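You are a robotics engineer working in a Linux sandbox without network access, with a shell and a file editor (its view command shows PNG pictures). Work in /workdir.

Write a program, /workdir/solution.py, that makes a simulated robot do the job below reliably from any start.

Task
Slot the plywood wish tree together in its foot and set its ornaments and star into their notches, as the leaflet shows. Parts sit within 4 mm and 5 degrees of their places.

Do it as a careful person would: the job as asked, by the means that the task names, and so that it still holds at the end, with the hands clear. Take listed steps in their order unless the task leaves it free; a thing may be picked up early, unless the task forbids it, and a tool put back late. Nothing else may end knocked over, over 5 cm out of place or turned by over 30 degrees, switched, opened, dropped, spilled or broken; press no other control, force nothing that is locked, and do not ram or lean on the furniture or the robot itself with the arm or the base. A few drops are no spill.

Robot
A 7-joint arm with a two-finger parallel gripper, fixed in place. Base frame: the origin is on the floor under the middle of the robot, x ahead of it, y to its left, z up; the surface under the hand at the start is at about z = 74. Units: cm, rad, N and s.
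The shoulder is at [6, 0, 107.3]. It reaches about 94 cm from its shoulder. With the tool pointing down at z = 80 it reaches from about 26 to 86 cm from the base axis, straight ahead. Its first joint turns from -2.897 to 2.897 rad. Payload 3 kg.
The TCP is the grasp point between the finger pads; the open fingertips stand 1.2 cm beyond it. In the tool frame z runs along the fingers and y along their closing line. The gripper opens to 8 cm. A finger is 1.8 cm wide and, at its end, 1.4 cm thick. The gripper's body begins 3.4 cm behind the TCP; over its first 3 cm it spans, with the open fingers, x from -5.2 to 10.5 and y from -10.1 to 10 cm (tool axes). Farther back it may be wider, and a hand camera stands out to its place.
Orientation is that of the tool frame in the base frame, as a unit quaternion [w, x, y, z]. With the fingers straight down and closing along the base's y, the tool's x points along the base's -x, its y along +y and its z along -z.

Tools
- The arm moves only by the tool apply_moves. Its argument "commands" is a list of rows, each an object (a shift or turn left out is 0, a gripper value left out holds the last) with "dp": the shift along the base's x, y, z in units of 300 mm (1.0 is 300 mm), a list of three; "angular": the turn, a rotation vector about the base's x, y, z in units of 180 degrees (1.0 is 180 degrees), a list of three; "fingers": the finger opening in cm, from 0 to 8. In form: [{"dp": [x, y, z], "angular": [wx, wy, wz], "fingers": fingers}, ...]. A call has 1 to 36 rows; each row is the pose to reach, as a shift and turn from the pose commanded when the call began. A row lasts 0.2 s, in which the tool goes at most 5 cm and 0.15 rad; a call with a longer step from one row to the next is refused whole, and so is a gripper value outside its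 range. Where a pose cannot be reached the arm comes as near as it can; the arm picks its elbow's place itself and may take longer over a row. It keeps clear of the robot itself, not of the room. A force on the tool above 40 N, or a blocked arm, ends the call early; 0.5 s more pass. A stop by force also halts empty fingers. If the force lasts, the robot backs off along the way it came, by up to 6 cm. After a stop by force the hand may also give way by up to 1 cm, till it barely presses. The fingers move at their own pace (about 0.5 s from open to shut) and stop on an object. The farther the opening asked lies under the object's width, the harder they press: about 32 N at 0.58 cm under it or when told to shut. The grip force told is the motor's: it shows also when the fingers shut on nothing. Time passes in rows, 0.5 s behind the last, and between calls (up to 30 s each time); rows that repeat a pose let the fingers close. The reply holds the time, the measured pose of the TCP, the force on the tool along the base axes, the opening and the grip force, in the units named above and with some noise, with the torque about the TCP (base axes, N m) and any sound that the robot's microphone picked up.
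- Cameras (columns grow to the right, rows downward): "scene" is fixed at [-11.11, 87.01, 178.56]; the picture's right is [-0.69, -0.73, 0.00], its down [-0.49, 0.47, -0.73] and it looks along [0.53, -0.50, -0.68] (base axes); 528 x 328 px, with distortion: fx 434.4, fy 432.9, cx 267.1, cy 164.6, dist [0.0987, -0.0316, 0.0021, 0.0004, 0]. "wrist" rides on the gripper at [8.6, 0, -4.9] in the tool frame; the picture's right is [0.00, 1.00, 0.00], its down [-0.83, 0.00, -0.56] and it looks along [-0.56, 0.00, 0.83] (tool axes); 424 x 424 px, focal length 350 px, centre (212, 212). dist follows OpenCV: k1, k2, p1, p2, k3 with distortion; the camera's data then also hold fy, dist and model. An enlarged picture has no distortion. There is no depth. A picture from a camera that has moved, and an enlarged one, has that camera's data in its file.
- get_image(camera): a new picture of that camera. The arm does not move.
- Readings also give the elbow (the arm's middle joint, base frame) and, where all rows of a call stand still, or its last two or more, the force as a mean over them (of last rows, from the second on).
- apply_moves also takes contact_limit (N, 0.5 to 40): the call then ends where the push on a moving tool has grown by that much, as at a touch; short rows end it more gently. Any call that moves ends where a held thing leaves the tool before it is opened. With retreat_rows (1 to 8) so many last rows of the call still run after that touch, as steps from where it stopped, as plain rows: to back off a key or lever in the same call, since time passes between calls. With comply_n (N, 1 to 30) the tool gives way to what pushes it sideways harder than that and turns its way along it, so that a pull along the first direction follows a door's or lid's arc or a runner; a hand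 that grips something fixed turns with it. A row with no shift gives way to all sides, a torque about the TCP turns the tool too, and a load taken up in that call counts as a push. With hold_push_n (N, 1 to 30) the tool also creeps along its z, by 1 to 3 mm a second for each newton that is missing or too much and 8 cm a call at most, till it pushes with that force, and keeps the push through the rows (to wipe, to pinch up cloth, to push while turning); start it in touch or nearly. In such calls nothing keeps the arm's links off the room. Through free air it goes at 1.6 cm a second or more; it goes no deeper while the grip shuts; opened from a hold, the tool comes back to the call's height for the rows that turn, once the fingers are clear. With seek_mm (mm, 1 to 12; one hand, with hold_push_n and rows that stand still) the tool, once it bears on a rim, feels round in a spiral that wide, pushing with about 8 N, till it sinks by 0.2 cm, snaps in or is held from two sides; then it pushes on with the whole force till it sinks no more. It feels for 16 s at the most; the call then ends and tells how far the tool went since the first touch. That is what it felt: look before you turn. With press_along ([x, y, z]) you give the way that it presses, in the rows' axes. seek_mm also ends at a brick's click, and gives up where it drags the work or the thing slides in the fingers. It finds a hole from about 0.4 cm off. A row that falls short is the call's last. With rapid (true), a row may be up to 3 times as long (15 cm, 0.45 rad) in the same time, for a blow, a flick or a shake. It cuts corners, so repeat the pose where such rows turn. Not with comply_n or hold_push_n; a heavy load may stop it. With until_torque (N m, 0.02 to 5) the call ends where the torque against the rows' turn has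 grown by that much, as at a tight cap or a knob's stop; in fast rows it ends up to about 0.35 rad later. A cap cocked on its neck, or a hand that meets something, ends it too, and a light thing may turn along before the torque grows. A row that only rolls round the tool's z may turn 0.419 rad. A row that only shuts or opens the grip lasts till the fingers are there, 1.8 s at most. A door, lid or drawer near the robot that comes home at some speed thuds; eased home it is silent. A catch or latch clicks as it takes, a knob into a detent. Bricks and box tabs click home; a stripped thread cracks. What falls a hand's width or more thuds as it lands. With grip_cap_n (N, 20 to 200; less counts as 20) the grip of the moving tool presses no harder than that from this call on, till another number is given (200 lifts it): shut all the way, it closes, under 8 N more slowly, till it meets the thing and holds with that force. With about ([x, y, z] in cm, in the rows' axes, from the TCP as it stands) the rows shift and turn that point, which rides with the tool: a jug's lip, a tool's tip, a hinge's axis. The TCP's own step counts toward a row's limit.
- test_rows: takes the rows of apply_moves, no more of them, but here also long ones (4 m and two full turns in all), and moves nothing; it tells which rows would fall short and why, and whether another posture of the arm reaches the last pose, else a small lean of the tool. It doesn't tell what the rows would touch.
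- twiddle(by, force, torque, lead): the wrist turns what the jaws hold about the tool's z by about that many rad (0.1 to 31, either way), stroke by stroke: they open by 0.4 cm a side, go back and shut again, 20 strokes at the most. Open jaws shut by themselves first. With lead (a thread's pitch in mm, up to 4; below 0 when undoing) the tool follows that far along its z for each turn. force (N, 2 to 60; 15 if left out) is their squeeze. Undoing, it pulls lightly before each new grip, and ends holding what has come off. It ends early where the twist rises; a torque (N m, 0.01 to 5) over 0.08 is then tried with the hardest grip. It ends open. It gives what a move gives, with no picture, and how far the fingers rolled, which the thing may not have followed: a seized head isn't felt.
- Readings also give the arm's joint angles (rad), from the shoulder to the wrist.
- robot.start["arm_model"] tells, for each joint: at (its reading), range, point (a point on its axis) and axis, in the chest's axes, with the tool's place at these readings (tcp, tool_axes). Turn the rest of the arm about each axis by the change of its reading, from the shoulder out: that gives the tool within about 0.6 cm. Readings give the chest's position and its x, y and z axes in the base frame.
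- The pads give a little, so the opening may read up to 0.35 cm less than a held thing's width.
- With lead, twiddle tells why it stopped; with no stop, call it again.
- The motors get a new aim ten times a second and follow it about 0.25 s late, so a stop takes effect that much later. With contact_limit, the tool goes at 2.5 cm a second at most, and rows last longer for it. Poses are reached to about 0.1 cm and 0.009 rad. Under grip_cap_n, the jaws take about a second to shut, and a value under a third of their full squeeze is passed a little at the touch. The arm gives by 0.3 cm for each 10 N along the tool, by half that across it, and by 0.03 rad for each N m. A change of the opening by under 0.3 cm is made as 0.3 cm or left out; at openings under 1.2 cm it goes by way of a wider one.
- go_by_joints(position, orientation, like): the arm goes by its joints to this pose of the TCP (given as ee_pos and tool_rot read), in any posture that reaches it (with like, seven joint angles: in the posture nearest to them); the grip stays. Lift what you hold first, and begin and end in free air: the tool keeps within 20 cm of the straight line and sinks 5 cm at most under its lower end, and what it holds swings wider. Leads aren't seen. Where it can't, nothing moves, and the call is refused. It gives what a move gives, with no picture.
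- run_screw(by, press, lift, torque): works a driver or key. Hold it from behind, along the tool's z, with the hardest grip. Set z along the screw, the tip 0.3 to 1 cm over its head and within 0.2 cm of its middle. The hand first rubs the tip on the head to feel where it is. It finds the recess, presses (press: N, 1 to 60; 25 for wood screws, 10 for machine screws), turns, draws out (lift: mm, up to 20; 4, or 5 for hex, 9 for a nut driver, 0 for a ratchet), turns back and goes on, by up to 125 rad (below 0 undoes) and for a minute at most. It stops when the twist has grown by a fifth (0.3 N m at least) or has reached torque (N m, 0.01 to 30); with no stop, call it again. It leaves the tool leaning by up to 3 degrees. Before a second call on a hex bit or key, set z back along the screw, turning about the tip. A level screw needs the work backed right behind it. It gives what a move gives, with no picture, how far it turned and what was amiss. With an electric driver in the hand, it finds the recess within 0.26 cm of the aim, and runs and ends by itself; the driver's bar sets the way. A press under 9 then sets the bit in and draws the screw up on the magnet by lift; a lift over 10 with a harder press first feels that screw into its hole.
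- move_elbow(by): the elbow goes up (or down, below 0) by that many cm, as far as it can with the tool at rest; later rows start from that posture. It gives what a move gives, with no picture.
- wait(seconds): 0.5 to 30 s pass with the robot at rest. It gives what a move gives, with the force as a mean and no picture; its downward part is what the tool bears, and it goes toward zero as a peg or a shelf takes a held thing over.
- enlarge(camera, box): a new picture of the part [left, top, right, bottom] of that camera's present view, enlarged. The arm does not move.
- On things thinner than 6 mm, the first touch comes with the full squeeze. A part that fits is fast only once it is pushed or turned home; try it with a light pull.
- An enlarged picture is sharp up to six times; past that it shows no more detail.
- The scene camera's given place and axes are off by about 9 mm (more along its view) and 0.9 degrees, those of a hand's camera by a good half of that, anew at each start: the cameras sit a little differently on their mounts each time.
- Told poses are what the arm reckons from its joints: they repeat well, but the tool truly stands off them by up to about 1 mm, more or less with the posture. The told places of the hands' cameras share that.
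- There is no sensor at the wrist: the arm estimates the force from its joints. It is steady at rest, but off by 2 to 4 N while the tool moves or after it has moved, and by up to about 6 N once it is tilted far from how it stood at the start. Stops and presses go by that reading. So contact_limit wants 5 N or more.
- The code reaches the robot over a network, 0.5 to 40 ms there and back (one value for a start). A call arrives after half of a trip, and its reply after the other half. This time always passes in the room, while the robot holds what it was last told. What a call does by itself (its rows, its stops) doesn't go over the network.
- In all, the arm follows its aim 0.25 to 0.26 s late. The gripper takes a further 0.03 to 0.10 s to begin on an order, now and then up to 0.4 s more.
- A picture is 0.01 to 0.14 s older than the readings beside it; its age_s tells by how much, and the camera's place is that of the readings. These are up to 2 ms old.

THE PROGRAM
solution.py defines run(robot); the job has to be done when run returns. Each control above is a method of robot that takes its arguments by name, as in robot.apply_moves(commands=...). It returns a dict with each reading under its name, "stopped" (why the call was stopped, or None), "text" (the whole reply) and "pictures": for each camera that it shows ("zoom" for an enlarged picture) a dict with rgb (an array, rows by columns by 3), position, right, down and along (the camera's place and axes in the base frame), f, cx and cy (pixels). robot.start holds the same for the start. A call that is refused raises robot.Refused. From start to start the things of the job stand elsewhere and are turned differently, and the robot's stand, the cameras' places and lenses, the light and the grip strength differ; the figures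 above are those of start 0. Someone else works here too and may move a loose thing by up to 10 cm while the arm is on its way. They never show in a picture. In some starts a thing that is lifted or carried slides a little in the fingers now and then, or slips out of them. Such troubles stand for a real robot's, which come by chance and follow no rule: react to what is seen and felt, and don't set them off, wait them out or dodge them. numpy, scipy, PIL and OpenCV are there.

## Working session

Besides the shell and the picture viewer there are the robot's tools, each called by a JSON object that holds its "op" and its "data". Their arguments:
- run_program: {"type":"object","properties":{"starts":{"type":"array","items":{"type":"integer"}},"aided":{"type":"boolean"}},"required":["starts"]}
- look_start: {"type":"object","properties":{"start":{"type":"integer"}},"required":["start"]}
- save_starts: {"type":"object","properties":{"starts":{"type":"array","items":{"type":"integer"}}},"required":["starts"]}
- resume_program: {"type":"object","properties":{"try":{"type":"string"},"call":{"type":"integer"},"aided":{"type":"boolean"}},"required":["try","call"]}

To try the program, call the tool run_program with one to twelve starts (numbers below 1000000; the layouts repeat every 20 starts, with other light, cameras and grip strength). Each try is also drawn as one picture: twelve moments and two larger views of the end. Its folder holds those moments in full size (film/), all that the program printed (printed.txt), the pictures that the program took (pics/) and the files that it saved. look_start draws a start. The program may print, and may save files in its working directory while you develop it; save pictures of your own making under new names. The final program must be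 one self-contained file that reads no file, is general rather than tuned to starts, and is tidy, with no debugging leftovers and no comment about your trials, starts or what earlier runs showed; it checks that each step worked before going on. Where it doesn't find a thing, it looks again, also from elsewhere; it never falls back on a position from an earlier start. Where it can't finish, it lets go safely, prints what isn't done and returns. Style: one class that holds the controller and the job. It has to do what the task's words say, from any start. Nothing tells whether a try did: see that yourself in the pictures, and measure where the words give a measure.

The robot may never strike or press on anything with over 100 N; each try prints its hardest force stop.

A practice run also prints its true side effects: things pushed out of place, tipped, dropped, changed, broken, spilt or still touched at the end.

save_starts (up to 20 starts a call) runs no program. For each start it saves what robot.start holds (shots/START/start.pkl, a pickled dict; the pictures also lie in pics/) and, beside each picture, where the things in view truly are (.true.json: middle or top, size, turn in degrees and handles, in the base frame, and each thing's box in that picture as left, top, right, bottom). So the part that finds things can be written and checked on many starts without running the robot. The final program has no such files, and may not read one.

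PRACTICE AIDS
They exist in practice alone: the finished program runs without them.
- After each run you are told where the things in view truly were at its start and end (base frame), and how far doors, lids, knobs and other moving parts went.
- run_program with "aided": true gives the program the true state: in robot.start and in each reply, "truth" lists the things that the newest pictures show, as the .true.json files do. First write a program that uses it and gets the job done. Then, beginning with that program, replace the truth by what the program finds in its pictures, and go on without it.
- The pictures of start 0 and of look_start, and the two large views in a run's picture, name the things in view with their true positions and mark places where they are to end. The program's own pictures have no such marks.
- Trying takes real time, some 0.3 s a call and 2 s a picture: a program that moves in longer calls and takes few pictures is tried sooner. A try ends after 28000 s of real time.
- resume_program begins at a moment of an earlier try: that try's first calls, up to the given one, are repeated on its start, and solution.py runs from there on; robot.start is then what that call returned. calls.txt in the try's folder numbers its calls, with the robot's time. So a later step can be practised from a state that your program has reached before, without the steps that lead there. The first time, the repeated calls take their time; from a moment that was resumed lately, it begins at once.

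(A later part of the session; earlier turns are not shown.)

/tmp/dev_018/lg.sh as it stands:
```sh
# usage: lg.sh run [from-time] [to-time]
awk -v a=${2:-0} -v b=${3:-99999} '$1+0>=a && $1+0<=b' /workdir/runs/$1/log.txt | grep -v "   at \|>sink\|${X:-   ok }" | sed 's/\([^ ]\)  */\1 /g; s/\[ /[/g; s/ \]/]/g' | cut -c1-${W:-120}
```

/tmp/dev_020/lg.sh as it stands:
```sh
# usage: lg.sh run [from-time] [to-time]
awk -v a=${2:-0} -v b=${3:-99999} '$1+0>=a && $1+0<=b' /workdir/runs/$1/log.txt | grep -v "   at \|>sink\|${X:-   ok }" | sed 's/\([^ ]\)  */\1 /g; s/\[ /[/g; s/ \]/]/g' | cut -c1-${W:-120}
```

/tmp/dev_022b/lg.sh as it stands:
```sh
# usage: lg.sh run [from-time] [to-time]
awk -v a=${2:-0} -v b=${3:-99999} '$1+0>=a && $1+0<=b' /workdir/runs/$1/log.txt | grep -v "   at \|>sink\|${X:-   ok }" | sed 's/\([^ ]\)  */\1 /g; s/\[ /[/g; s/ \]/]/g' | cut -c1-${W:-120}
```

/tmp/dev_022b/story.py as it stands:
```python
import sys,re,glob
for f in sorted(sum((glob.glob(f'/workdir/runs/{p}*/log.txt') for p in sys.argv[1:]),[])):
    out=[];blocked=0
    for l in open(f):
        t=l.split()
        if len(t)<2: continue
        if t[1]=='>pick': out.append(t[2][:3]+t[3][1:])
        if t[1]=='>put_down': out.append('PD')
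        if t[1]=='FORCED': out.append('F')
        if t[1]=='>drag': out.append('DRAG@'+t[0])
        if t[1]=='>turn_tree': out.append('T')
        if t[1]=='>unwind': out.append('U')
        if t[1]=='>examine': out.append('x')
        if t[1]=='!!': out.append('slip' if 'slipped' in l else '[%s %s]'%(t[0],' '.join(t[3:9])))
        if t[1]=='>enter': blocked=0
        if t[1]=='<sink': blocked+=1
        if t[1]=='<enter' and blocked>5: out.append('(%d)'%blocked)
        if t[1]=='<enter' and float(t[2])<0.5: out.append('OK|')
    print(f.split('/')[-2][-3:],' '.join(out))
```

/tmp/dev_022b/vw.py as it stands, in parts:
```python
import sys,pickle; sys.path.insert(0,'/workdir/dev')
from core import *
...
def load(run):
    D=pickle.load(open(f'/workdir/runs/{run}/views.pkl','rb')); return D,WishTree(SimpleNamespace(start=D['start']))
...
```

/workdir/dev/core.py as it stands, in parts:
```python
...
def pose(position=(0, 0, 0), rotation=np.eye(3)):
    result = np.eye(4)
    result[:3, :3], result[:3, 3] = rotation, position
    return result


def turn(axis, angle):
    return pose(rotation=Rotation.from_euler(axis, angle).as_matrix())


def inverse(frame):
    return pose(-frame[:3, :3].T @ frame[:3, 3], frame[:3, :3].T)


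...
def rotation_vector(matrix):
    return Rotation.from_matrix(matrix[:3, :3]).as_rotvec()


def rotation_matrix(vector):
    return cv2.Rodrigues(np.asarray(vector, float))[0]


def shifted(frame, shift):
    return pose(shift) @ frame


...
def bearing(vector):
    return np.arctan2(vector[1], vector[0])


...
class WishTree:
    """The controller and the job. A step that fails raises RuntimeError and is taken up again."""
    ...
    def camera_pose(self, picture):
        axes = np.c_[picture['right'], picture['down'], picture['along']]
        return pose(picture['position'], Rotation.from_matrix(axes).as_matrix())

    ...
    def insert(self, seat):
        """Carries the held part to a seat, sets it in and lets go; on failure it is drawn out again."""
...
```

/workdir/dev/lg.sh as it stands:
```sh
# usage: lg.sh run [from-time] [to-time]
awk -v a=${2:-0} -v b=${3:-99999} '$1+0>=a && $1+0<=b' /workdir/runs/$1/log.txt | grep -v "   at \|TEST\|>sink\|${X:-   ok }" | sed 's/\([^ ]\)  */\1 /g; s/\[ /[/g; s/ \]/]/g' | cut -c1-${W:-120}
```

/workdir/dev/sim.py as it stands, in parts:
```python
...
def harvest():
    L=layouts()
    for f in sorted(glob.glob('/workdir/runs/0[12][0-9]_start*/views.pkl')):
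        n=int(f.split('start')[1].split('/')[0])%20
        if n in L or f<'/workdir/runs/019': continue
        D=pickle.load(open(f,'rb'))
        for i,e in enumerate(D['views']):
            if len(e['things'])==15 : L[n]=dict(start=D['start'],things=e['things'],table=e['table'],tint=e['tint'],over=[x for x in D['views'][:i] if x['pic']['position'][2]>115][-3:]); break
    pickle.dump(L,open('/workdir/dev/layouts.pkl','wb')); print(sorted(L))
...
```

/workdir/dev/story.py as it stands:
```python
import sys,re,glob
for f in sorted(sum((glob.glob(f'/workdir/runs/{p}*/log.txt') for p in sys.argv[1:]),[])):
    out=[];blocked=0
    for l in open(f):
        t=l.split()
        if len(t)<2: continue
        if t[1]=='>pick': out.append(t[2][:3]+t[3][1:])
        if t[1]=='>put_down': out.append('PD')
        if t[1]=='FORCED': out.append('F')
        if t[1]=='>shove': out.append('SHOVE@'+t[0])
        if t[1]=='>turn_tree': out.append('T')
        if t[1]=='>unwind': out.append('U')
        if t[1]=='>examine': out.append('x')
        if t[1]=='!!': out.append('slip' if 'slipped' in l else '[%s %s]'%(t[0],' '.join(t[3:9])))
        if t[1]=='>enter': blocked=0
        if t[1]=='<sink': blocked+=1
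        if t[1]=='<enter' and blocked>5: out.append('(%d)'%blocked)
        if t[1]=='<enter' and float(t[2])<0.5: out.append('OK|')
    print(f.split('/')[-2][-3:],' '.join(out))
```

{"op": "run_program", "data": {"starts": [126,127,128,129,130,131,132,133,134,135,136,137]}}

```text
start 126: the program ran to its end; ended at 807 s after 606 calls; force stops 1, the hardest at 40 N; side effects: none; picture: runs/028_start126/film.png
truly, at the start (base frame, cm): tree foot middle [50.4, 25.8, 75.3], turned -174.0 degrees; light green tree panel middle [66.3, 49.3, 83.1], turned -107.0 degrees; dark green tree panel middle [63.9, 4.2, 84.9], turned -75.0 degrees; ball ornament middle [54.9, 52.7, 76.9], turned -98.0 degrees; bell ornament middle [53.9, 46.2, 76.9], turned -98.0 degrees; parcel ornament middle [52.9, 39.7, 76.9], turned -98.0 degrees; parcel ornament middle [47.8, 10.3, 76.9], turned -94.0 degrees; star ornament middle [47.3, 3.7, 77.4], turned -94.0 degrees; ball ornament middle [46.8, -2.9, 76.9], turned -94.0 degrees; bell ornament middle [46.3, -9.4, 76.9], turned -94.0 degrees; ornament holder middle [53.9, 46.2, 74.8], turned -98.0 degrees; ornament holder middle [47.1, 0.4, 74.8], turned -94.0 degrees; panel holder middle [63.9, 4.2, 75.2], turned -75.0 degrees; panel holder middle [66.3, 49.3, 75.2], turned -107.0 degrees; leaflet middle [86.5, 32.0, 87.3], turned -83.0 degrees
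truly, at the end (base frame, cm): tree foot middle [50.7, 25.6, 75.3], turned 54.0 degrees; light green tree panel middle [50.7, 25.7, 83.3], turned -126.0 degrees; dark green tree panel middle [50.7, 25.6, 85.2], turned 144.0 degrees; ball ornament middle [45.4, 18.2, 80.5], turned -36.0 degrees; bell ornament middle [43.2, 31.0, 80.5], turned -125.0 degrees; parcel ornament middle [54.0, 30.2, 86.2], turned 144.0 degrees; parcel ornament middle [47.5, 21.1, 86.2], turned 144.0 degrees; star ornament middle [50.8, 25.7, 94.9], turned -126.0 degrees; ball ornament middle [56.1, 33.2, 80.5], turned -35.0 degrees; bell ornament middle [58.2, 20.3, 80.5], turned -126.0 degrees
setback: the parcel cannot be set in as it is held
setback: stopped in row 6: the force on the tool passed its limit at 40 N (the readings are from after the stop); the commanded pose is now the measured one
the tree is finished
filled li da be be ba ba pa pa st

start 127: the program ran to its end; ended at 727 s after 537 calls; force stops 0; side effects: none; picture: runs/028_start127/film.png
truly, at the start (base frame, cm): tree foot middle [71.9, 33.2, 75.3], turned -85.0 degrees; light green tree panel middle [69.6, 58.3, 83.1], turned -71.0 degrees; dark green tree panel middle [70.6, -0.4, 84.9], turned -96.0 degrees; ball ornament middle [57.1, 56.7, 76.9], turned -89.0 degrees; bell ornament middle [57.2, 50.1, 76.9], turned -89.0 degrees; parcel ornament middle [57.3, 43.5, 76.9], turned -89.0 degrees; parcel ornament middle [41.5, 28.1, 76.9], turned -70.0 degrees; star ornament middle [43.8, 21.8, 77.4], turned -70.0 degrees; ball ornament middle [46.0, 15.6, 76.9], turned -70.0 degrees; bell ornament middle [48.2, 9.4, 76.9], turned -70.0 degrees; ornament holder middle [57.2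, 50.1, 74.8], turned -89.0 degrees; ornament holder middle [44.9, 18.7, 74.8], turned -70.0 degrees
truly, at the end (base frame, cm): tree foot middle [72.0, 33.2, 75.3], turned 135.0 degrees; light green tree panel middle [72.0, 33.2, 83.3], turned 135.0 degrees; dark green tree panel middle [72.0, 33.2, 85.1], turned -134.0 degrees; ball ornament middle [65.5, 39.7, 80.5], turned -135.0 degrees; bell ornament middle [78.4, 39.8, 80.5], turned 136.0 degrees; parcel ornament middle [75.9, 29.3, 86.2], turned 45.0 degrees; parcel ornament middle [68.0, 37.2, 86.2], turned 45.0 degrees; star ornament middle [72.0, 33.1, 94.9], turned -44.0 degrees; ball ornament middle [78.5, 26.8, 80.5], turned -135.0 degrees; bell ornament middle [65.6, 26.5, 80.5], turned 136.0 degrees; ornament holder middle [44.8, 18.7, 74.8], turned -71.0 degrees
the tree is finished
filled li da be be ba ba pa pa st

start 128: the program ran to its end; ended at 839 s after 603 calls; force stops 0; side effects: none; picture: runs/028_start128/film.png
truly, at the start (base frame, cm): tree foot middle [37.2, 64.7, 75.3], turned -33.0 degrees; light green tree panel middle [23.2, 82.5, 83.1], turned -15.0 degrees; dark green tree panel middle [55.3, 46.1, 84.9], turned -49.0 degrees; ball ornament middle [6.4, 76.5, 76.9], turned -39.0 degrees; bell ornament middle [11.5, 72.4, 76.9], turned -39.0 degrees; parcel ornament middle [16.6, 68.2, 76.9], turned -39.0 degrees; parcel ornament middle [39.9, 47.7, 76.9], turned -47.0 degrees; star ornament middle [44.4, 42.9, 77.4], turned -47.0 degrees; ball ornament middle [49.0, 38.1, 76.9], turned -47.0 degrees; bell ornament middle [53.5, 33.3, 76.9], turned -47.0 degrees; ornament holder middle [11.5, 72.4, 74.8], turned -39.0 degrees
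truly, at the end (base frame, cm): tree foot middle [37.5, 64.6, 75.3], turned 142.0 degrees; light green tree panel middle [37.5, 64.6, 83.3], turned 142.0 degrees; dark green tree panel middle [37.6, 64.6, 85.1], turned -128.0 degrees; ball ornament middle [30.2, 70.2, 80.5], turned -128.0 degrees; bell ornament middle [43.3, 71.8, 80.5], turned 142.0 degrees; parcel ornament middle [33.1, 68.0, 86.2], turned -128.0 degrees; parcel ornament middle [42.0, 61.2, 86.2], turned -128.0 degrees; star ornament middle [37.6, 64.6, 94.9], turned -38.0 degrees; ball ornament middle [44.8, 59.0, 80.5], turned -128.0 degrees; bell ornament middle [31.8, 57.4, 80.5], turned -39.0 degrees
setback: the bell slipped out of the fingers
the tree is finished
filled li da be be ba ba pa pa st

start 129: the program ran to its end; ended at 698 s after 534 calls; force stops 0; side effects: none; picture: runs/028_start129/film.png
truly, at the start (base frame, cm): tree foot middle [45.7, 65.5, 75.3], turned -35.0 degrees; light green tree panel middle [32.9, 82.9, 83.1], turned -58.0 degrees; dark green tree panel middle [65.8, 47.0, 84.9], turned -69.0 degrees; ball ornament middle [18.4, 73.1, 76.9], turned -53.0 degrees; bell ornament middle [22.4, 67.9, 76.9], turned -53.0 degrees; parcel ornament middle [26.4, 62.6, 76.9], turned -53.0 degrees; parcel ornament middle [36.1, 44.7, 76.9], turned -44.0 degrees; star ornament middle [40.9, 40.2, 77.4], turned -44.0 degrees; ball ornament middle [45.6, 35.6, 76.9], turned -44.0 degrees; bell ornament middle [50.4, 31.0, 76.9], turned -44.0 degrees; ornament holder middle [43.2, 37.9, 74.8], turned -44.0 degrees; panel holder middle [65.8, 47.0, 75.2], turned -69.0 degrees
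truly, at the end (base frame, cm): tree foot middle [46.0, 65.8, 75.3], turned 133.0 degrees; light green tree panel middle [46.0, 65.8, 83.3], turned 133.0 degrees; dark green tree panel middle [46.0, 65.8, 85.1], turned 43.0 degrees; ball ornament middle [52.3, 59.1, 80.5], turned 43.0 degrees; bell ornament middle [52.8, 72.1, 80.5], turned 132.0 degrees; parcel ornament middle [42.2, 69.8, 86.2], turned -137.0 degrees; parcel ornament middle [49.9, 61.7, 86.2], turned -137.0 degrees; star ornament middle [46.1, 65.8, 94.9], turned -47.0 degrees; ball ornament middle [39.8, 72.5, 80.5], turned 43.0 degrees; bell ornament middle [39.2, 59.6, 80.5], turned 133.0 degrees
the tree is finished
filled li da be be ba ba pa pa st

start 130: the program ran to its end; ended at 1015 s after 767 calls; force stops 0; side effects: none; picture: runs/028_start130/film.png
truly, at the start (base frame, cm): tree foot middle [48.3, 61.7, 75.3], turned -42.0 degrees; light green tree panel middle [31.2, 82.0, 83.1], turned -35.0 degrees; dark green tree panel middle [63.9, 42.9, 84.9], turned -9.0 degrees; ball ornament middle [12.3, 66.0, 76.9], turned -24.0 degrees; bell ornament middle [18.4, 63.3, 76.9], turned -24.0 degrees; parcel ornament middle [24.4, 60.6, 76.9], turned -24.0 degrees; parcel ornament middle [36.5, 42.2, 76.9], turned -24.0 degrees; star ornament middle [42.5, 39.5, 77.4], turned -24.0 degrees; ball ornament middle [48.5, 36.7, 76.9], turned -24.0 degrees; bell ornament middle [54.5, 34.0, 76.9], turned -24.0 degrees; ornament holder middle [18.4, 63.3, 74.8], turned -24.0 degrees
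truly, at the end (base frame, cm): tree foot middle [48.7, 61.1, 75.3], turned 175.0 degrees; light green tree panel middle [48.8, 61.1, 83.3], turned 175.0 degrees; dark green tree panel middle [48.7, 61.1, 85.1], turned -95.0 degrees; ball ornament middle [39.6, 62.0, 80.5], turned -95.0 degrees; bell ornament middle [49.5, 70.3, 80.5], turned 175.0 degrees; parcel ornament middle [54.3, 60.6, 86.2], turned -95.0 degrees; parcel ornament middle [43.2, 61.7, 86.2], turned 84.0 degrees; star ornament middle [48.7, 61.2, 94.9], turned -6.0 degrees; ball ornament middle [57.9, 60.2, 80.5], turned 85.0 degrees; bell ornament middle [47.9, 51.9, 80.5], turned -4.0 degrees
setback: the parcel cannot be set in as it is held
setback: the parcel cannot be set in as it is held
the tree is finished
filled li da be be ba ba pa pa st

start 131: the program ran to its end; ended at 1143 s after 856 calls; force stops 0; side effects: none; picture: runs/028_start131/film.png
truly, at the start (base frame, cm): tree foot middle [50.6, 44.8, 75.3], turned 168.0 degrees; light green tree panel middle [62.0, 64.7, 83.1], turned -88.0 degrees; dark green tree panel middle [78.4, 19.0, 84.9], turned -87.0 degrees; ball ornament middle [51.8, 70.5, 76.9], turned -118.0 degrees; bell ornament middle [48.6, 64.7, 76.9], turned -118.0 degrees; parcel ornament middle [45.5, 58.9, 76.9], turned -118.0 degrees; parcel ornament middle [63.6, 31.0, 76.9], turned -117.0 degrees; star ornament middle [60.7, 25.1, 77.4], turned -117.0 degrees; ball ornament middle [57.7, 19.2, 76.9], turned -117.0 degrees; bell ornament middle [54.7, 13.3, 76.9], turned -117.0 degrees; ornament holder middle [48.6, 64.7, 74.8], turned -118.0 degrees
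truly, at the end (base frame, cm): tree foot middle [50.9, 44.6, 75.3], turned 64.0 degrees; light green tree panel middle [50.9, 44.6, 83.3], turned -116.0 degrees; dark green tree panel middle [50.9, 44.6, 85.1], turned 154.0 degrees; ball ornament middle [47.0, 36.3, 80.5], turned -26.0 degrees; bell ornament middle [42.6, 48.6, 80.5], turned -116.0 degrees; parcel ornament middle [53.4, 49.6, 86.2], turned 154.0 degrees; parcel ornament middle [48.5, 39.5, 86.2], turned -26.0 degrees; star ornament middle [51.0, 44.6, 94.9], turned -116.0 degrees; ball ornament middle [54.9, 52.8, 80.5], turned 154.0 degrees; bell ornament middle [59.2, 40.5, 80.5], turned 64.0 degrees
setback: the bell cannot be set in as it is held
setback: the bell cannot be set in as it is held
setback: the bell cannot be set in as it is held
setback: the bell cannot be set in as it is held
the tree is finished
filled li da be be ba ba pa pa st

start 132: the program ran to its end; ended at 716 s after 481 calls; force stops 0; side effects: none; picture: runs/028_start132/film.png
truly, at the start (base frame, cm): tree foot middle [43.9, 67.3, 75.3], turned 10.0 degrees; light green tree panel middle [25.2, 85.3, 83.1], turned -20.0 degrees; dark green tree panel middle [54.9, 48.0, 84.9], turned -66.0 degrees; ball ornament middle [20.8, 65.5, 76.9], turned -33.0 degrees; bell ornament middle [26.3, 61.9, 76.9], turned -33.0 degrees; parcel ornament middle [31.9, 58.3, 76.9], turned -33.0 degrees; parcel ornament middle [42.0, 44.8, 76.9], turned -64.0 degrees; star ornament middle [44.9, 38.8, 77.4], turned -64.0 degrees; ball ornament middle [47.8, 32.9, 76.9], turned -64.0 degrees; bell ornament middle [50.8, 27.0, 76.9], turned -64.0 degrees; ornament holder middle [26.3, 61.9, 74.8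], turned -33.0 degrees
truly, at the end (base frame, cm): tree foot middle [43.9, 67.4, 75.3], turned -137.0 degrees; light green tree panel middle [43.8, 67.4, 83.3], turned -137.0 degrees; dark green tree panel middle [43.8, 67.5, 85.1], turned 132.0 degrees; ball ornament middle [20.8, 65.4, 76.9], turned -33.0 degrees; bell ornament middle [37.6, 74.3, 80.5], turned 42.0 degrees; parcel ornament middle [31.9, 58.3, 76.9], turned -33.0 degrees; parcel ornament middle [42.0, 44.8, 76.9], turned -64.0 degrees; star ornament middle [44.9, 38.8, 77.4], turned -64.0 degrees; ball ornament middle [50.5, 73.7, 80.5], turned -47.0 degrees; bell ornament middle [50.0, 60.7, 80.5], turned -138.0 degrees
setback: the fingers did not close on the bell as they should
setback: the fingers did not close on the ball as they should
setback: the fingers did not close on the ball as they should
setback: the fingers did not close on the ball as they should
setback: the fingers did not close on the ball as they should
setback: the fingers did not close on the ball as they should
setback: the fingers did not close on the ball as they should
setback: the fingers did not close on the ball as they should
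setback: the fingers did not close on the ball as they should
setback: the fingers did not close on the ball as they should
not done: light (not checked), dark (not checked), bell (not checked), ball (not set), ball (not checked), parcel (not set), parcel (not set), star (not set)
filled li da be be -- ba -- -- --

start 133: the program ran to its end; ended at 975 s after 679 calls; force stops 0; side effects: none; picture: runs/028_start133/film.png
truly, at the start (base frame, cm): tree foot middle [73.1, 20.6, 75.3], turned -150.0 degrees; light green tree panel middle [68.7, 49.9, 83.1], turned -101.0 degrees; dark green tree panel middle [67.2, -3.9, 84.9], turned -80.0 degrees; ball ornament middle [57.1, 50.9, 76.9], turned -103.0 degrees; bell ornament middle [55.6, 44.5, 76.9], turned -103.0 degrees; parcel ornament middle [54.2, 38.0, 76.9], turned -103.0 degrees; parcel ornament middle [51.4, 19.3, 76.9], turned -118.0 degrees; star ornament middle [48.3, 13.5, 77.4], turned -118.0 degrees; ball ornament middle [45.1, 7.7, 76.9], turned -118.0 degrees; bell ornament middle [42.0, 1.9, 76.9], turned -118.0 degrees; ornament holder middle [46.7, 10.6, 74.8], turned -118.0 degrees; ornament holder middle [55.6, 44.5, 74.8], turned -103.0 degrees
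truly, at the end (base frame, cm): tree foot middle [74.0, 21.8, 75.3], turned -64.0 degrees; light green tree panel middle [74.0, 21.8, 83.3], turned 115.0 degrees; dark green tree panel middle [74.0, 21.8, 85.1], turned 26.0 degrees; ball ornament middle [70.1, 30.1, 80.5], turned 25.0 degrees; bell ornament middle [65.7, 17.7, 80.5], turned -64.0 degrees; parcel ornament middle [76.4, 16.7, 86.2], turned 25.0 degrees; parcel ornament middle [71.6, 26.8, 86.2], turned 26.0 degrees; star ornament middle [74.0, 21.8, 94.9], turned 116.0 degrees; ball ornament middle [77.9, 13.5, 80.5], turned -155.0 degrees; bell ornament middle [82.2, 25.8, 80.5], turned -64.0 degrees; ornament holder middle [46.7, 10.6, 74.8], turned -119.0 degrees
setback: the ball cannot be set in as it is held
setback: the ball slipped out of the fingers
setback: the ball slipped out of the fingers
the tree is finished
filled li da be be ba ba pa pa st

start 134: the program ran to its end; ended at 840 s after 656 calls; force stops 0; side effects: none; picture: runs/028_start134/film.png
truly, at the start (base frame, cm): tree foot middle [67.6, 32.1, 75.3], turned 149.0 degrees; light green tree panel middle [70.1, 57.5, 83.1], turned -101.0 degrees; dark green tree panel middle [66.3, 4.7, 84.9], turned -80.0 degrees; ball ornament middle [56.8, 62.6, 76.9], turned -82.0 degrees; bell ornament middle [57.6, 56.1, 76.9], turned -82.0 degrees; parcel ornament middle [58.5, 49.5, 76.9], turned -82.0 degrees; parcel ornament middle [53.6, 11.0, 76.9], turned -88.0 degrees; star ornament middle [53.8, 4.4, 77.4], turned -88.0 degrees; ball ornament middle [54.0, -2.2, 76.9], turned -88.0 degrees; bell ornament middle [54.3, -8.8, 76.9], turned -88.0 degrees; ornament holder middle [53.9, 1.1,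 74.8], turned -88.0 degrees; panel holder middle [66.3, 4.7, 75.2], turned -80.0 degrees
truly, at the end (base frame, cm): tree foot middle [67.7, 32.6, 75.3], turned -39.0 degrees; light green tree panel middle [67.7, 32.6, 83.3], turned 141.0 degrees; dark green tree panel middle [67.7, 32.6, 85.1], turned 51.0 degrees; ball ornament middle [74.9, 26.9, 80.5], turned 51.0 degrees; bell ornament middle [73.5, 39.8, 80.5], turned 141.0 degrees; parcel ornament middle [63.4, 36.0, 86.2], turned -129.0 degrees; parcel ornament middle [72.1, 29.1, 86.2], turned -129.0 degrees; star ornament middle [67.7, 32.6, 94.9], turned -39.0 degrees; ball ornament middle [60.5, 38.3, 80.5], turned 52.0 degrees; bell ornament middle [61.9, 25.5, 80.5], turned 141.0 degrees
setback: the arm fell short of its pose
the tree is finished
filled li da be be ba ba pa pa st

start 135: the program ran to its end; ended at 775 s after 567 calls; force stops 0; side effects: none; picture: runs/028_start135/film.png
truly, at the start (base frame, cm): tree foot middle [76.0, 25.1, 75.3], turned 96.0 degrees; light green tree panel middle [76.0, 53.8, 83.1], turned -63.0 degrees; dark green tree panel middle [73.0, -1.6, 84.9], turned -60.0 degrees; ball ornament middle [52.5, 48.1, 76.9], turned -56.0 degrees; bell ornament middle [56.2, 42.7, 76.9], turned -56.0 degrees; parcel ornament middle [59.9, 37.2, 76.9], turned -56.0 degrees; parcel ornament middle [53.2, 17.9, 76.9], turned -109.0 degrees; star ornament middle [51.0, 11.7, 77.4], turned -109.0 degrees; ball ornament middle [48.8, 5.5, 76.9], turned -109.0 degrees; bell ornament middle [46.6, -0.8, 76.9], turned -109.0 degrees; ornament holder middle [49.9, 8.6, 74.8], turned -109.0 degrees
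truly, at the end (base frame, cm): tree foot middle [76.2, 24.6, 75.3], turned 111.0 degrees; light green tree panel middle [76.2, 24.6, 83.3], turned -68.0 degrees; dark green tree panel middle [76.2, 24.6, 85.1], turned 21.0 degrees; ball ornament middle [79.6, 16.1, 80.5], turned 22.0 degrees; bell ornament middle [67.6, 21.4, 80.5], turned 111.0 degrees; parcel ornament middle [78.2, 19.4, 86.2], turned -159.0 degrees; parcel ornament middle [74.1, 29.8, 86.2], turned 22.0 degrees; star ornament middle [76.2, 24.6, 94.9], turned -69.0 degrees; ball ornament middle [72.7, 33.2, 80.5], turned 22.0 degrees; bell ornament middle [84.8, 27.8, 80.5], turned -70.0 degrees; ornament holder middle [49.8, 8.6, 74.8], turned -110.0 degrees
setback: the bell cannot be set in as it is held
the tree is finished
filled li da be be ba ba pa pa st

start 136: the program ran to its end; ended at 1407 s after 1016 calls; force stops 0; side effects: none; picture: runs/028_start136/film.png
truly, at the start (base frame, cm): tree foot middle [64.8, 9.6, 75.3], turned 178.0 degrees; light green tree panel middle [64.2, 41.9, 83.1], turned -122.0 degrees; dark green tree panel middle [80.8, -12.9, 84.9], turned -91.0 degrees; ball ornament middle [42.8, 34.4, 76.9], turned -97.0 degrees; bell ornament middle [42.0, 27.9, 76.9], turned -97.0 degrees; parcel ornament middle [41.1, 21.3, 76.9], turned -97.0 degrees; parcel ornament middle [51.8, 9.4, 76.9], turned -106.0 degrees; star ornament middle [50.0, 3.0, 77.4], turned -106.0 degrees; ball ornament middle [48.2, -3.3, 76.9], turned -106.0 degrees; bell ornament middle [46.4, -9.7, 76.9], turned -106.0 degrees; ornament holder middle [42.0, 27.9, 74.8], turned -97.0 degrees; panel holder middle [64.2, 41.9, 75.2], turned -122.0 degrees
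truly, at the end (base frame, cm): tree foot middle [66.9, 9.8, 75.3], turned -164.0 degrees; light green tree panel middle [67.0, 9.8, 83.3], turned 16.0 degrees; dark green tree panel middle [66.9, 9.8, 85.2], turned -74.0 degrees; ball ornament middle [58.2, 7.3, 80.5], turned 106.0 degrees; bell ornament middle [69.5, 1.0, 80.6], turned -164.0 degrees; parcel ornament middle [61.6, 8.3, 86.2], turned 106.0 degrees; parcel ornament middle [72.4, 11.4, 86.2], turned 106.0 degrees; star ornament middle [67.0, 9.8, 94.9], turned 16.0 degrees; ball ornament middle [75.8, 12.4, 80.5], turned -75.0 degrees; bell ornament middle [64.4, 18.7, 80.6], turned 17.0 degrees; ornament holder middle [49.1, -0.2, 74.8], turned -106.0 degrees
setback: the parcel cannot be set in as it is held
setback: the parcel does not go in
the tree is finished
filled li da be be ba ba pa pa st

start 137: the program ran to its end; ended at 774 s after 549 calls; force stops 0; side effects: none; picture: runs/028_start137/film.png
truly, at the start (base frame, cm): tree foot middle [69.0, 28.7, 75.3], turned -86.0 degrees; light green tree panel middle [64.7, 51.1, 83.1], turned -122.0 degrees; dark green tree panel middle [68.7, -0.5, 84.9], turned -89.0 degrees; ball ornament middle [44.1, 50.2, 76.9], turned -85.0 degrees; bell ornament middle [44.6, 43.6, 76.9], turned -85.0 degrees; parcel ornament middle [45.2, 37.1, 76.9], turned -85.0 degrees; parcel ornament middle [41.9, 21.2, 76.9], turned -95.0 degrees; star ornament middle [41.3, 14.7, 77.4], turned -95.0 degrees; ball ornament middle [40.7, 8.1, 76.9], turned -95.0 degrees; bell ornament middle [40.1, 1.5, 76.9], turned -95.0 degrees; ornament holder middle [41.0, 11.4, 74.8], turned -95.0 degrees; ornament holder middle [44.6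, 43.6, 74.8], turned -85.0 degrees
truly, at the end (base frame, cm): tree foot middle [67.5, 29.0, 75.3], turned -30.0 degrees; light green tree panel middle [67.5, 29.1, 83.3], turned -30.0 degrees; dark green tree panel middle [67.5, 29.0, 85.1], turned 60.0 degrees; ball ornament middle [75.4, 24.5, 80.5], turned -119.0 degrees; bell ornament middle [62.9, 21.1, 80.5], turned -29.0 degrees; parcel ornament middle [62.7, 31.9, 86.2], turned 60.0 degrees; parcel ornament middle [72.3, 26.3, 86.2], turned -120.0 degrees; star ornament middle [67.5, 29.0, 94.9], turned 150.0 degrees; ball ornament middle [59.5, 33.6, 80.5], turned 60.0 degrees; bell ornament middle [72.1, 37.0, 80.5], turned -30.0 degrees; ornament holder middle [40.9, 11.4, 74.8], turned -95.0 degrees
the tree is finished
filled li da be be ba ba pa pa st
```

```bash
cd /workdir; python3 dev/story.py 028; awk '/did not close/{n++} n<2' runs/028_start132/log.txt | grep -v TEST | tail -18 | cut -c1-180
```

```text
126 lig7.5/10 OK| dar2.2/-0 OK| bel0.8/18 OK| bal1.0/18 OK| T bel0.8/18 OK| bal1.0/18 OK| par3.4/32 [508 the parcel cannot be set in] PD U x U par3.4/50 [630 stopped in row 6: the force] par3.4/60 OK| U par3.4/18 OK| sta5.7/-0 OK|
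127 lig7.5/28 OK| dar2.2/-0 OK| bel0.8/18 OK| bal1.0/18 OK| T bel0.8/18 OK| bal1.0/18 OK| par3.4/25 OK| T par3.4/25 OK| sta5.7/-0 OK|
128 lig7.5/20 OK| dar2.2/-0 OK| bal1.0/18 OK| T bel0.8/18 OK| bal1.0/18 OK| T bel0.8/18 slip U x SHOVE@455 x T bel0.8/50 OK| par3.4/18 OK| T par3.4/18 OK| sta5.7/10 OK|
129 lig7.5/36 OK| T dar2.2/10 OK| bel0.8/18 OK| bal4.2/36 OK| T bel0.8/18 OK| bal1.0/18 OK| par3.4/18 OK| T par3.4/25 OK| sta5.7/-0 OK|
130 x lig7.5/20 OK| dar2.2/-0 OK| bel0.8/18 OK| bal1.0/18 OK| T bel0.8/18 OK| bal1.0/18 OK| par3.4/25 [494 the parcel cannot be set in] PD OK| par3.4/25 [622 the parcel cannot be set in] PD (6) OK| par3.4/18 OK| T par3.4/18 OK| sta5.7/-0 OK|
131 lig7.5/28 (6) OK| dar2.2/-0 OK| bel0.8/18 [249 the bell cannot be set in] PD (6) OK| bel0.8/18 [367 the bell cannot be set in] PD x bel0.8/18 U [454 the bell cannot be set in] PD (7) OK| bel0.8/18 [583 the bell cannot be set in] PD x U bel0.8/50 OK| U bal1.0/18 OK| U bal1.0/18 OK| T T T T T T T T T bel0.8/50 OK| U par3.4/25 OK| par3.4/18 OK| sta5.7/10 OK|
132 lig7.5/28 OK| dar2.2/10 OK| bel0.8/18 [183 the fingers did not close on] x bel0.8/18 OK| bal1.0/18 [273 the fingers did not close on] x bal1.0/18 [310 the fingers did not close on] x bal1.0/18 [342 the fingers did not close on] x bal1.0/18 OK| T bel0.8/18 OK| bal1.0/18 [529 the fingers did not close on] x bal1.0/18 [561 the fingers did not close on] x bal1.0/18 [596 the fingers did not close on] x bal1.0/18 [636 the fingers did not close on] x bal1.0/18 [678 the fingers did not close on] x bal1.0/18 [712 the fingers did not close on]
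133 lig7.5/10 OK| dar2.2/-0 OK| bel0.8/18 OK| bel0.8/18 OK| T bal1.0/18 [324 the ball cannot be set in] PD OK| bal1.0/18 OK| bal1.0/18 slip x T bal4.2/-179 PD slip x bal4.2/-179 PD x T bal4.2/50 OK| par3.4/25 OK| T par3.4/25 OK| sta5.7/10 OK|
134 lig7.5/36 OK| dar2.2/-0 U [169 the arm fell short of its] [173 the arm fell short of its] PD OK| dar2.2/10 OK| bel0.8/18 OK| bal1.0/18 OK| T T T T T bal1.0/18 OK| T bel0.8/18 OK| par3.4/18 OK| T par3.4/25 OK| sta5.7/-0 OK|
135 lig7.5/28 OK| dar2.2/-0 OK| bel0.8/18 [190 the bell cannot be set in] PD OK| bel0.8/18 OK| bal1.0/18 OK| T bel0.8/18 OK| bal1.0/18 OK| par3.4/18 OK| T par3.4/25 OK| sta5.7/-0 OK|
136 x lig7.5/10 OK| dar2.2/-0 OK| bel0.8/18 OK| T bal1.0/18 OK| U bal1.0/18 OK| T bel0.8/18 OK| U par3.4/25 [560 the parcel cannot be set in] PD [987 the parcel does not go in] PD x par3.4/50 OK| U T par3.4/18 OK| U sta5.7/-0 OK|
137 x lig7.5/10 OK| dar2.2/-0 OK| bal4.2/36 OK| T bel0.8/18 OK| bal1.0/18 OK| T bel0.8/18 OK| par3.4/18 OK| T par3.4/25 OK| sta5.7/10 OK|
 250    <enter 0.09
 251     at [45.43 57.94 83.93] e [ 0.05 -0.    0.01] [ 4  0 -3] F [-1.5, -0.4, 0.4] w 0.66 
 253     at [45.4  57.99 83.96] e [0.02 0.05 0.04] [-4  0 -1] F [-1.0, -0.7, -0.3] w 2.18 
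 255     at [45.77 56.79 87.77] e [0.01 0.01 0.04] [-4  0 -1] F [-2.1, 0.3, 0.1] w 2.18 q [ 0.69  0.62  0.27  1.78  0.18  0.6  -1.  ] 
 255  >check_seat bell
 257     at [45.55 50.7  93.16] e [-0.01  0.01  0.  ] [-1  1 -4] F [0.4, 1.2, 2.7] w 2.18 
 259     at [45.55 50.7  93.17] e [-0.01  0.01  0.01] [-1  1 -4] F [0.4, 1.0, 2.5] w 8.0 
 259     ok foot+ v50 0.97 [43.66 67.2  75.67] d0.16 r0.6
 259     ok bell v51 0.99 [45.35 58.1  78.67] d0.06 r0.6
 259  >pick ball w1.0/18 
 264     at [19.7  64.07 84.28] e [-0.03 -0.01  0.02] [-2  3  0] F [1.4, -1.4, 1.3] w 2.22 q [ 1.51  0.56 -0.14  2.01 -0.09  0.3   0.47] 
 264   fit ball v52 1.00 [20.79 65.23 75.16] d0.31 r1.0
 265     at [20.08 64.12 83.28] e [-0.03 -0.02  0.06] [ 1  1 -3] F [0.9, 0.8, 1.4] w 2.22 
 266     at [20.38 64.61 81.57] e [-0.02  0.    0.06] [ 1  1 -3] F [-1.9, 1.8, 1.7] w 2.22 
 268     at [20.64 64.92 80.42] e [0.02 0.   0.05] [ 1  1 -3] F [1.3, 0.6, 0.5] w 2.22 
 270     at [20.65 64.92 80.53] e [0.03 0.   0.16] [ 1  1 -4] F [-0.2, 0.1, 3.3] w 0.0 
 271     at [20.65 64.9  80.44] e [ 0.03 -0.02  0.07] [ 1  1 -4] F [-0.2, 0.2, 0.7] w 2.18 
 273     at [19.96 63.88 84.21] e [-0.01  0.01  0.04] [ 1  1 -4] F [-0.8, 0.1, 0.0] w 2.18 q [ 1.54  0.56 -0.18  2.03 -0.07  0.27  0.46] 
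```

```bash
cd /workdir; python3 - <<'E'
import pickle,glob,numpy as np,sys
sys.path.insert(0,'dev')
from core import *
np.set_printoptions(precision=2,suppress=True)
for f in sorted(glob.glob('runs/028*/views.pkl')):
    D=pickle.load(open(f,'rb')); e=D['views'][-1]
    print(f[5:17],'table %.2f'%e['table'],e['err'][:3,3],1000*rotation_vector(e['err']),[l.split()[-1] for l in open(f.replace('views.pkl','log.txt')) if '<solve' in l])
E
awk '$1+0>=160 && $1+0<=176' runs/028_start134/log.txt | cut -c1-200 | grep -v "   ok" | head -20;  awk '$1+0>=612 && $1+0<=640' runs/028_start126/log.txt | cut -c1-200 | grep -v "TEST" | head -20
```

```text
028_start126 table 73.97 [ 0.38  0.22 -0.23] [-6.7   9.4   0.77] ['0.45']
028_start127 table 73.91 [ 0.58 -0.02  0.15] [ 3.71  1.51 -2.43] ['0.37']
028_start128 table 73.94 [-0.12  0.06 -0.09] [-1.63 -6.02 -2.6 ] ['0.33']
028_start129 table 73.86 [-0.23  0.32 -0.45] [ 5.44  4.31 -2.81] ['0.33']
028_start130 table 73.96 [-0.39  0.94  0.06] [ 4.01  2.89 -7.46] ['0.52']
028_start131 table 73.88 [-0.3  -0.19 -0.19] [ 3.7  -0.02 -3.84] ['0.52']
028_start132 table 74.37 [-0.54  0.2  -0.36] [  0.32  10.79 -14.6 ] ['1.19']
028_start133 table 73.91 [ 0.2   0.06 -1.19] [ 2.08 -6.55  7.01] ['0.58']
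028_start134 table 73.98 [-0.33 -0.1  -0.81] [ 6.02  0.66 -1.95] ['0.76']
028_start135 table 73.85 [-0.1   0.53 -0.06] [-1.11  8.84 -1.86] ['0.33']
028_start136 table 73.97 [ 0.38 -0.01 -0.05] [ 0.53 -4.21 -4.65] ['0.45']
028_start137 table 73.93 [-0.28  0.62  1.29] [ 5.95  3.13 -1.76] ['0.37']
 160       at [ 67.89  32.14 110.38] e [ 0.    0.01 -0.02] [ 1 -1 -1] F [0.3, -1.5, -1.4] w 2.18 
 160     <sink x 0.00 z -0.05 yaw -0.001 h 15.93 aim [0. 0.]
 160    <enter 15.93
 165     at [ 67.94  32.14 103.63] e [0.05 0.01 0.26] [ 1 -1 -1] F [0.1, -1.5, 3.5] w 2.18 q [ 0.41  0.5   0.09  1.46 -0.05  1.19  1.05] 
 165   >enter dark 8.70 6.70
 165    >sink  8.70 6.70
 166       at [ 67.95  32.18 103.63] e [ 0.06 -0.    0.46] [ 1 -1  0] F [0.0, -1.6, 8.4] w 2.18 
 168       at [ 67.93  32.2  103.64] e [0.04 0.02 0.97] [ 6 -7  0] F [0.8, -1.8, 14.3] w 2.18 
 168     <sink x -0.07 z -0.06 yaw -0.001 h 9.17 aim [0. 0.]
 169      at [ 68.02  32.28 103.62] e [0.13 0.1  1.23] [ 6 -7  0] F [0.2, -1.8, 18.8] w 2.18 
 169    !! enter the arm fell short of its pose
 173     at [ 67.87  32.17 110.76] e [-0.15 -0.11 -1.88] [-4  7  0] F [-0.6, -0.8, -0.3] w 2.18 q [ 0.41  0.47  0.09  1.31 -0.04  1.36  1.05] 
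 173   !! insert the arm fell short of its pose
 173  >put_down
 173   >insert dark
 614     at [61.47 38.39 92.66] e [-0.01 -0.01  0.02] [-2 -1 -1] F [0.0, 2.6, 1.6] w 7.99 q [ 0.99  0.76 -0.52  1.39  0.29  1.33 -3.48] 
 614     ok foot+ v109 0.90 [50.76 25.59 75.32] d0.24 r0.3
 614     ok ball v110 1.00 [56.21 33.19 78.38] d0.17 r0.9
 614  >pick parcel w3.4/50 
 624     at [37.41 13.11 78.65] e [-0.03  0.05 -0.  ] [0 0 0] F [-1.0, 1.1, 2.1] w 4.4 q [ 1.05  0.23 -0.51  2.78 -2.14  0.52 -0.12] 
 624     ok parcel v111 1.00 [42.07 11.47 74.29] d0.08 r0.0
 625     at [38.   12.9  77.91] e [-0.01 -0.02  0.  ] [ 1  0 -2] F [-0.7, 0.6, 1.3] w 4.4 
 626     at [39.08 12.48 76.52] e [-0.02 -0.05 -0.01] [ 0 -2  0] F [0.5, 2.6, 2.9] w 4.4 
 628     at [39.85 12.26 75.95] e [ 0.01 -0.06  0.04] [ 0 -2  0] F [0.0, 0.9, 2.2] w 4.4 
 630     at [39.86 12.26 75.58] e [ 0.02 -0.06  0.27] [ 0 -3 -2] F [-0.7, 2.2, 2.8] w 4.4 q [ 0.98  0.39 -0.46  2.67 -2.27  0.49  0.04] stopped in row 6: the force on the tool passed its limit at 40 N
 630   !! pick stopped in row 6: the force on the tool passed its limit at 40 N (the readings are from after the stop); the commanded pose is now the measured one
 630  >pick parcel w3.4/60 
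 632     at [38.17 12.88 79.02] e [ 0.01  0.02 -0.05] [ 0 -4  0] F [-0.6, 1.2, 1.3] w 4.4 
 632     ok parcel v112 1.00 [42.06 11.47 74.32] d0.03 r0.1
 633     at [38.64 12.71 78.16] e [ 0.01  0.02 -0.07] [ 0  2 -2] F [-0.9, 0.9, 2.9] w 4.4 
 634     at [39.46 12.44 76.63] e [-0.01  0.05 -0.04] [ 0  2 -2] F [1.0, 0.4, 1.5] w 4.4 
 636     at [40.06 12.18 75.86] e [ 0.01  0.04 -0.07] [ 0  2 -2] F [-0.2, 1.7, 2.1] w 4.4 
 638     at [40.03 12.2  75.53] e [-0.02  0.06  0.2 ] [2 2 0] F [0.9, 0.3, 10.0] w 4.4 q [ 0.85  0.39 -0.45  2.6  -2.32  0.27 -0.03] 
 639     at [40.02 12.21 75.53] e [-0.03  0.07 -0.06] [2 2 0] F [0.7, 1.6, 2.9] w 4.4 
```

```bash
cd /workdir; for a in "131 225 250" "131 345 368" "130 470 495" "135 170 191" "133 300 325" "136 540 600"; do set -- $a; echo "-- $1"; X=zzz W=110 sh dev/lg.sh 028_start$1 $2 $3 | tail -7; done; sh dev/lg.sh 028_start131 740 1000 | grep "turn_tree\|foot" | grep -v "<turn"; sh dev/lg.sh 028_start134 380 620 | grep ">turn_tree\|foot"
```

```text
-- 131
 249 >insert bell
 249 !! insert the bell cannot be set in as it is held
 249 >put_down
 249 >insert bell
 250 ok bell v50 0.95 [48.83 64.47 77.83] d0.00 r0.0
 250 >enter bell 2.90 0.00
 250 ok bell v51 0.95 [48.83 64.46 77.82] d0.00 r0.1
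-- 131
 354 ok dark v62 0.97 [50.62 44.67 74.86] d0.04 r0.2
 354 >pick bell w0.8/18 
 359 ok bell v63 1.00 [48.65 64.62 74.61] d0.07 r0.2
 367 ok bell v64 0.95 [48.67 64.58 76.99] d0.10 r0.5
 367 >insert bell
 367 !! insert the bell cannot be set in as it is held
 367 >put_down
-- 130
 494 >insert parcel
 494 !! insert the parcel cannot be set in as it is held
 494 >put_down
 494 >insert parcel
 495 ok parcel v100 0.89 [24.37 60.23 77.93] d0.00 r0.0
 495 >enter parcel 2.90 0.00
 495 ok parcel v101 0.89 [24.37 60.23 77.92] d0.00 r0.1
-- 135
 174 >pick bell w0.8/18 
 182 ok bell v40 0.99 [56.19 42.6 74.6] d0.16 r1.2
 190 ok bell v41 0.95 [56.22 42.6 76.99] d0.11 r1.2
 190 >insert bell
 190 !! insert the bell cannot be set in as it is held
 190 >put_down
 190 >insert bell
-- 133
 311 >pick ball w1.0/18 
 316 ok ball v60 1.00 [56.98 50.98 74.72] d0.11 r0.5
 324 ok ball v61 0.95 [56.95 50.94 77.19] d0.04 r0.9
 324 >insert ball
 324 !! insert the ball cannot be set in as it is held
 324 >put_down
 324 >insert ball
-- 136
 562 ok parcel v97 0.97 [41.38 21.33 77.89] d0.01 r0.3
 571 <sink x -0.00 z -0.02 yaw 0.002 h 0.94 aim [0. 0.]
 574 ok parcel v98 0.96 [41.35 21.37 77.52] d0.01 r0.6
 583 <sink x -0.00 z 0.02 yaw 0.001 h 0.92 aim [0. 0.04]
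 585 ok parcel v99 0.96 [41.43 21.39 77.58] d0.02 r0.9
 595 <sink x 0.02 z -0.03 yaw 0.007 h 0.93 aim [0. -0.06]
 597 ok parcel v100 0.97 [41.24 21.39 77.57] d0.01 r0.7
 824 >turn_tree -3.14 
 824 >turn_tree -3.14 
 824 >turn_tree -3.14 
 824 >turn_tree -3.14 
 824 >turn_tree 3.14 
 824 >turn_tree 3.14 
 824 >turn_tree 3.14 
 824 >turn_tree 3.14 
 824 >turn_tree -1.83 
 860 fit foot+ v129 0.88 [50.82 44.47 75.28] d0.28 r2.2
 392 >turn_tree -2.88 
 392 >turn_tree -2.88 
 392 >turn_tree -2.88 
 392 >turn_tree -2.88 
 392 >turn_tree -1.57 
 428 fit foot+ v79 0.91 [67.74 32.47 75.33] d0.37 r2.8
 484 >turn_tree -0.52 
 512 fit foot+ v90 0.84 [67.86 32.71 75.17] d0.29 r2.1
```

```bash
cd /workdir; X=zzz sh dev/lg.sh 028_start132 0 50 | head -30
```

```text
   0 >survey
   7 detect foot v0 0.99 [43.26 67.3 75.28]
  23 detect leaflet v1 1.00 [55.84 83.44 87.35]
  23 detect light v1 0.85 [24.81 85.31 74.94]
  23 detect light v3 0.85 [24.69 85.24 74.68]
  23 detect dark v1 0.84 [54.74 48.33 74.54]
  23 detect dark v5 0.83 [54.72 48.31 74.86]
  23 >calibrate foot
  31 fit foot v7 0.96 [43.57 67.48 75.26] d0.37 r0.2
  31 ok foot v7 0.96 [43.57 67.48 75.26] d0.00 r0.0
  31 fit foot v7 0.87 [43.57 67.48 75.26] d0.37 r0.2
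  31 ok foot v7 0.87 [43.57 67.48 75.26] d0.00 r0.0
  35 ok foot v8 0.99 [43.46 67.36 75.25] d0.17 r0.2
  35 ok foot v8 0.99 [43.46 67.36 75.25] d0.00 r0.0
  35 ok foot v8 0.90 [43.46 67.36 75.25] d0.17 r0.2
  35 ok foot v8 0.90 [43.46 67.36 75.25] d0.00 r0.0
  39 ok foot v9 0.85 [43.5 67.4 75.39] d0.16 r1.0
  39 ok foot v9 0.86 [43.5 67.4 75.39] d0.00 r0.0
  39 ok foot v9 0.79 [43.5 67.4 75.39] d0.16 r1.0
  39 ok foot v9 0.80 [43.5 67.4 75.39] d0.00 r0.0
  43 fit foot v10 0.98 [43.82 67.56 75.27] d0.38 r1.0
  43 ok foot v10 0.98 [43.82 67.56 75.27] d0.00 r0.0
  43 fit foot v10 0.88 [43.82 67.56 75.27] d0.38 r1.0
  43 ok foot v10 0.88 [43.82 67.56 75.27] d0.00 r0.0
  46 ok foot v11 1.00 [43.62 67.52 75.28] d0.20 r0.3
  46 ok foot v11 1.00 [43.62 67.52 75.28] d0.00 r0.0
  46 ok foot v11 0.91 [43.62 67.52 75.28] d0.20 r0.3
  46 ok foot v11 0.91 [43.62 67.52 75.28] d0.00 r0.0
  46 >solve_camera foot 
  46 <solve_camera 1.19
```

```bash
cd /workdir; cat > /tmp/cal.py <<'E'
import sys,glob,re; sys.path.insert(0,'/workdir/dev')
from vw import *
out=[]
for f in sorted(glob.glob('/workdir/runs/02[0-38]*/views.pkl')):
    run=f.split('/')[-2]; D=pickle.load(open(f,'rb')); L=open(f.replace('views.pkl','log.txt')).read()
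    seg=L.split('>calibrate')[1].split('>solve_camera')[0]
    ns=sorted({int(n) for n in re.findall(r'foot v(\d+)',seg)}); S=[]; w=WishTree(SimpleNamespace(start=D['start']))
    if len(ns)!=5: continue
    ref=None
    for n in ns:
        e=D['views'][n]; q=[float(x) for x in re.findall(r'foot v%d (\S+)'%n,seg)]; k=1 if q[1]>=q[3] else 3
        p=e['fits'][k][0][1]
        if ref is not None and p[:3,0]@ref[:3,0]<0: p=p@turn('z',np.pi)
        ref=p; cam=w.camera_pose(e['pic']); S.append((cam,inverse(cam)@p,q[k]))
    out.append((run,S))
pickle.dump(out,open('/tmp/cal.pkl','wb')); print(len(out))
E
python3 /tmp/cal.py; cat > /tmp/cal2.py <<'E'
import sys,pickle; sys.path.insert(0,'/workdir/dev')
from core import *
np.set_printoptions(precision=2,suppress=True,linewidth=200)
def solve(S,loss,fs,zs):
    p=S[-1][0]@S[-1][1]; start=pose(p[:3,3])@turn('z',bearing(p[:3,0]))
    def unpack(x): return pose(x[:3],rotation_matrix(x[3:6])),shifted(start,x[6:9])@turn('z',x[9])
    def misfit(x):
        error,place=unpack(x); gaps=[inverse(place)@c@error@s for c,s,_ in S]
        return np.concatenate([x[:6]/(0.6,0.6,1.2,0.01,0.01,0.01),[(place[2,3]-75.3)/zs],*(np.r_[g[:3,3]/0.06,rotation_vector(g)/0.002] for g in gaps)])
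    r=least_squares(misfit,np.zeros(10),loss=loss,f_scale=fs); return unpack(r.x)[1][2,3]-75.3,np.sqrt((r.fun[7:].reshape(-1,6)**2).mean(1)),r.x
Z=[]
for run,S in pickle.load(open('/tmp/cal.pkl','rb')):
    a=solve(S,'soft_l1',2,1); b=solve(S,'cauchy',1,1); c=solve(S,'cauchy',1,.03); Z.append((a[0],b[0]))
    if abs(a[0])>.13 or a[1].max()>1: print(run,'%.2f %.2f'%(a[0],b[0]),np.array([s[2] for s in S]),a[1],c[1])
print(np.mean(Z,0),np.std(Z,0))
E
python3 /tmp/cal2.py; python3 dev/vw.py x 028_start132:9 028_start132:8
```

```text
Traceback (most recent call last):
  File "/tmp/cal.py", line 11, in <module>
    e=D['views'][n]; q=[float(x) for x in re.findall(r'foot v%d (\S+)'%n,seg)]; k=1 if q[1]>=q[3] else 3
                                                                                       ~^^^
IndexError: list index out of range
Traceback (most recent call last):
  File "/tmp/cal2.py", line 12, in <module>
    for run,S in pickle.load(open('/tmp/cal.pkl','rb')):
                             ~~~~^^^^^^^^^^^^^^^^^^^^^
FileNotFoundError: [Errno 2] No such file or directory: '/tmp/cal.pkl'
```

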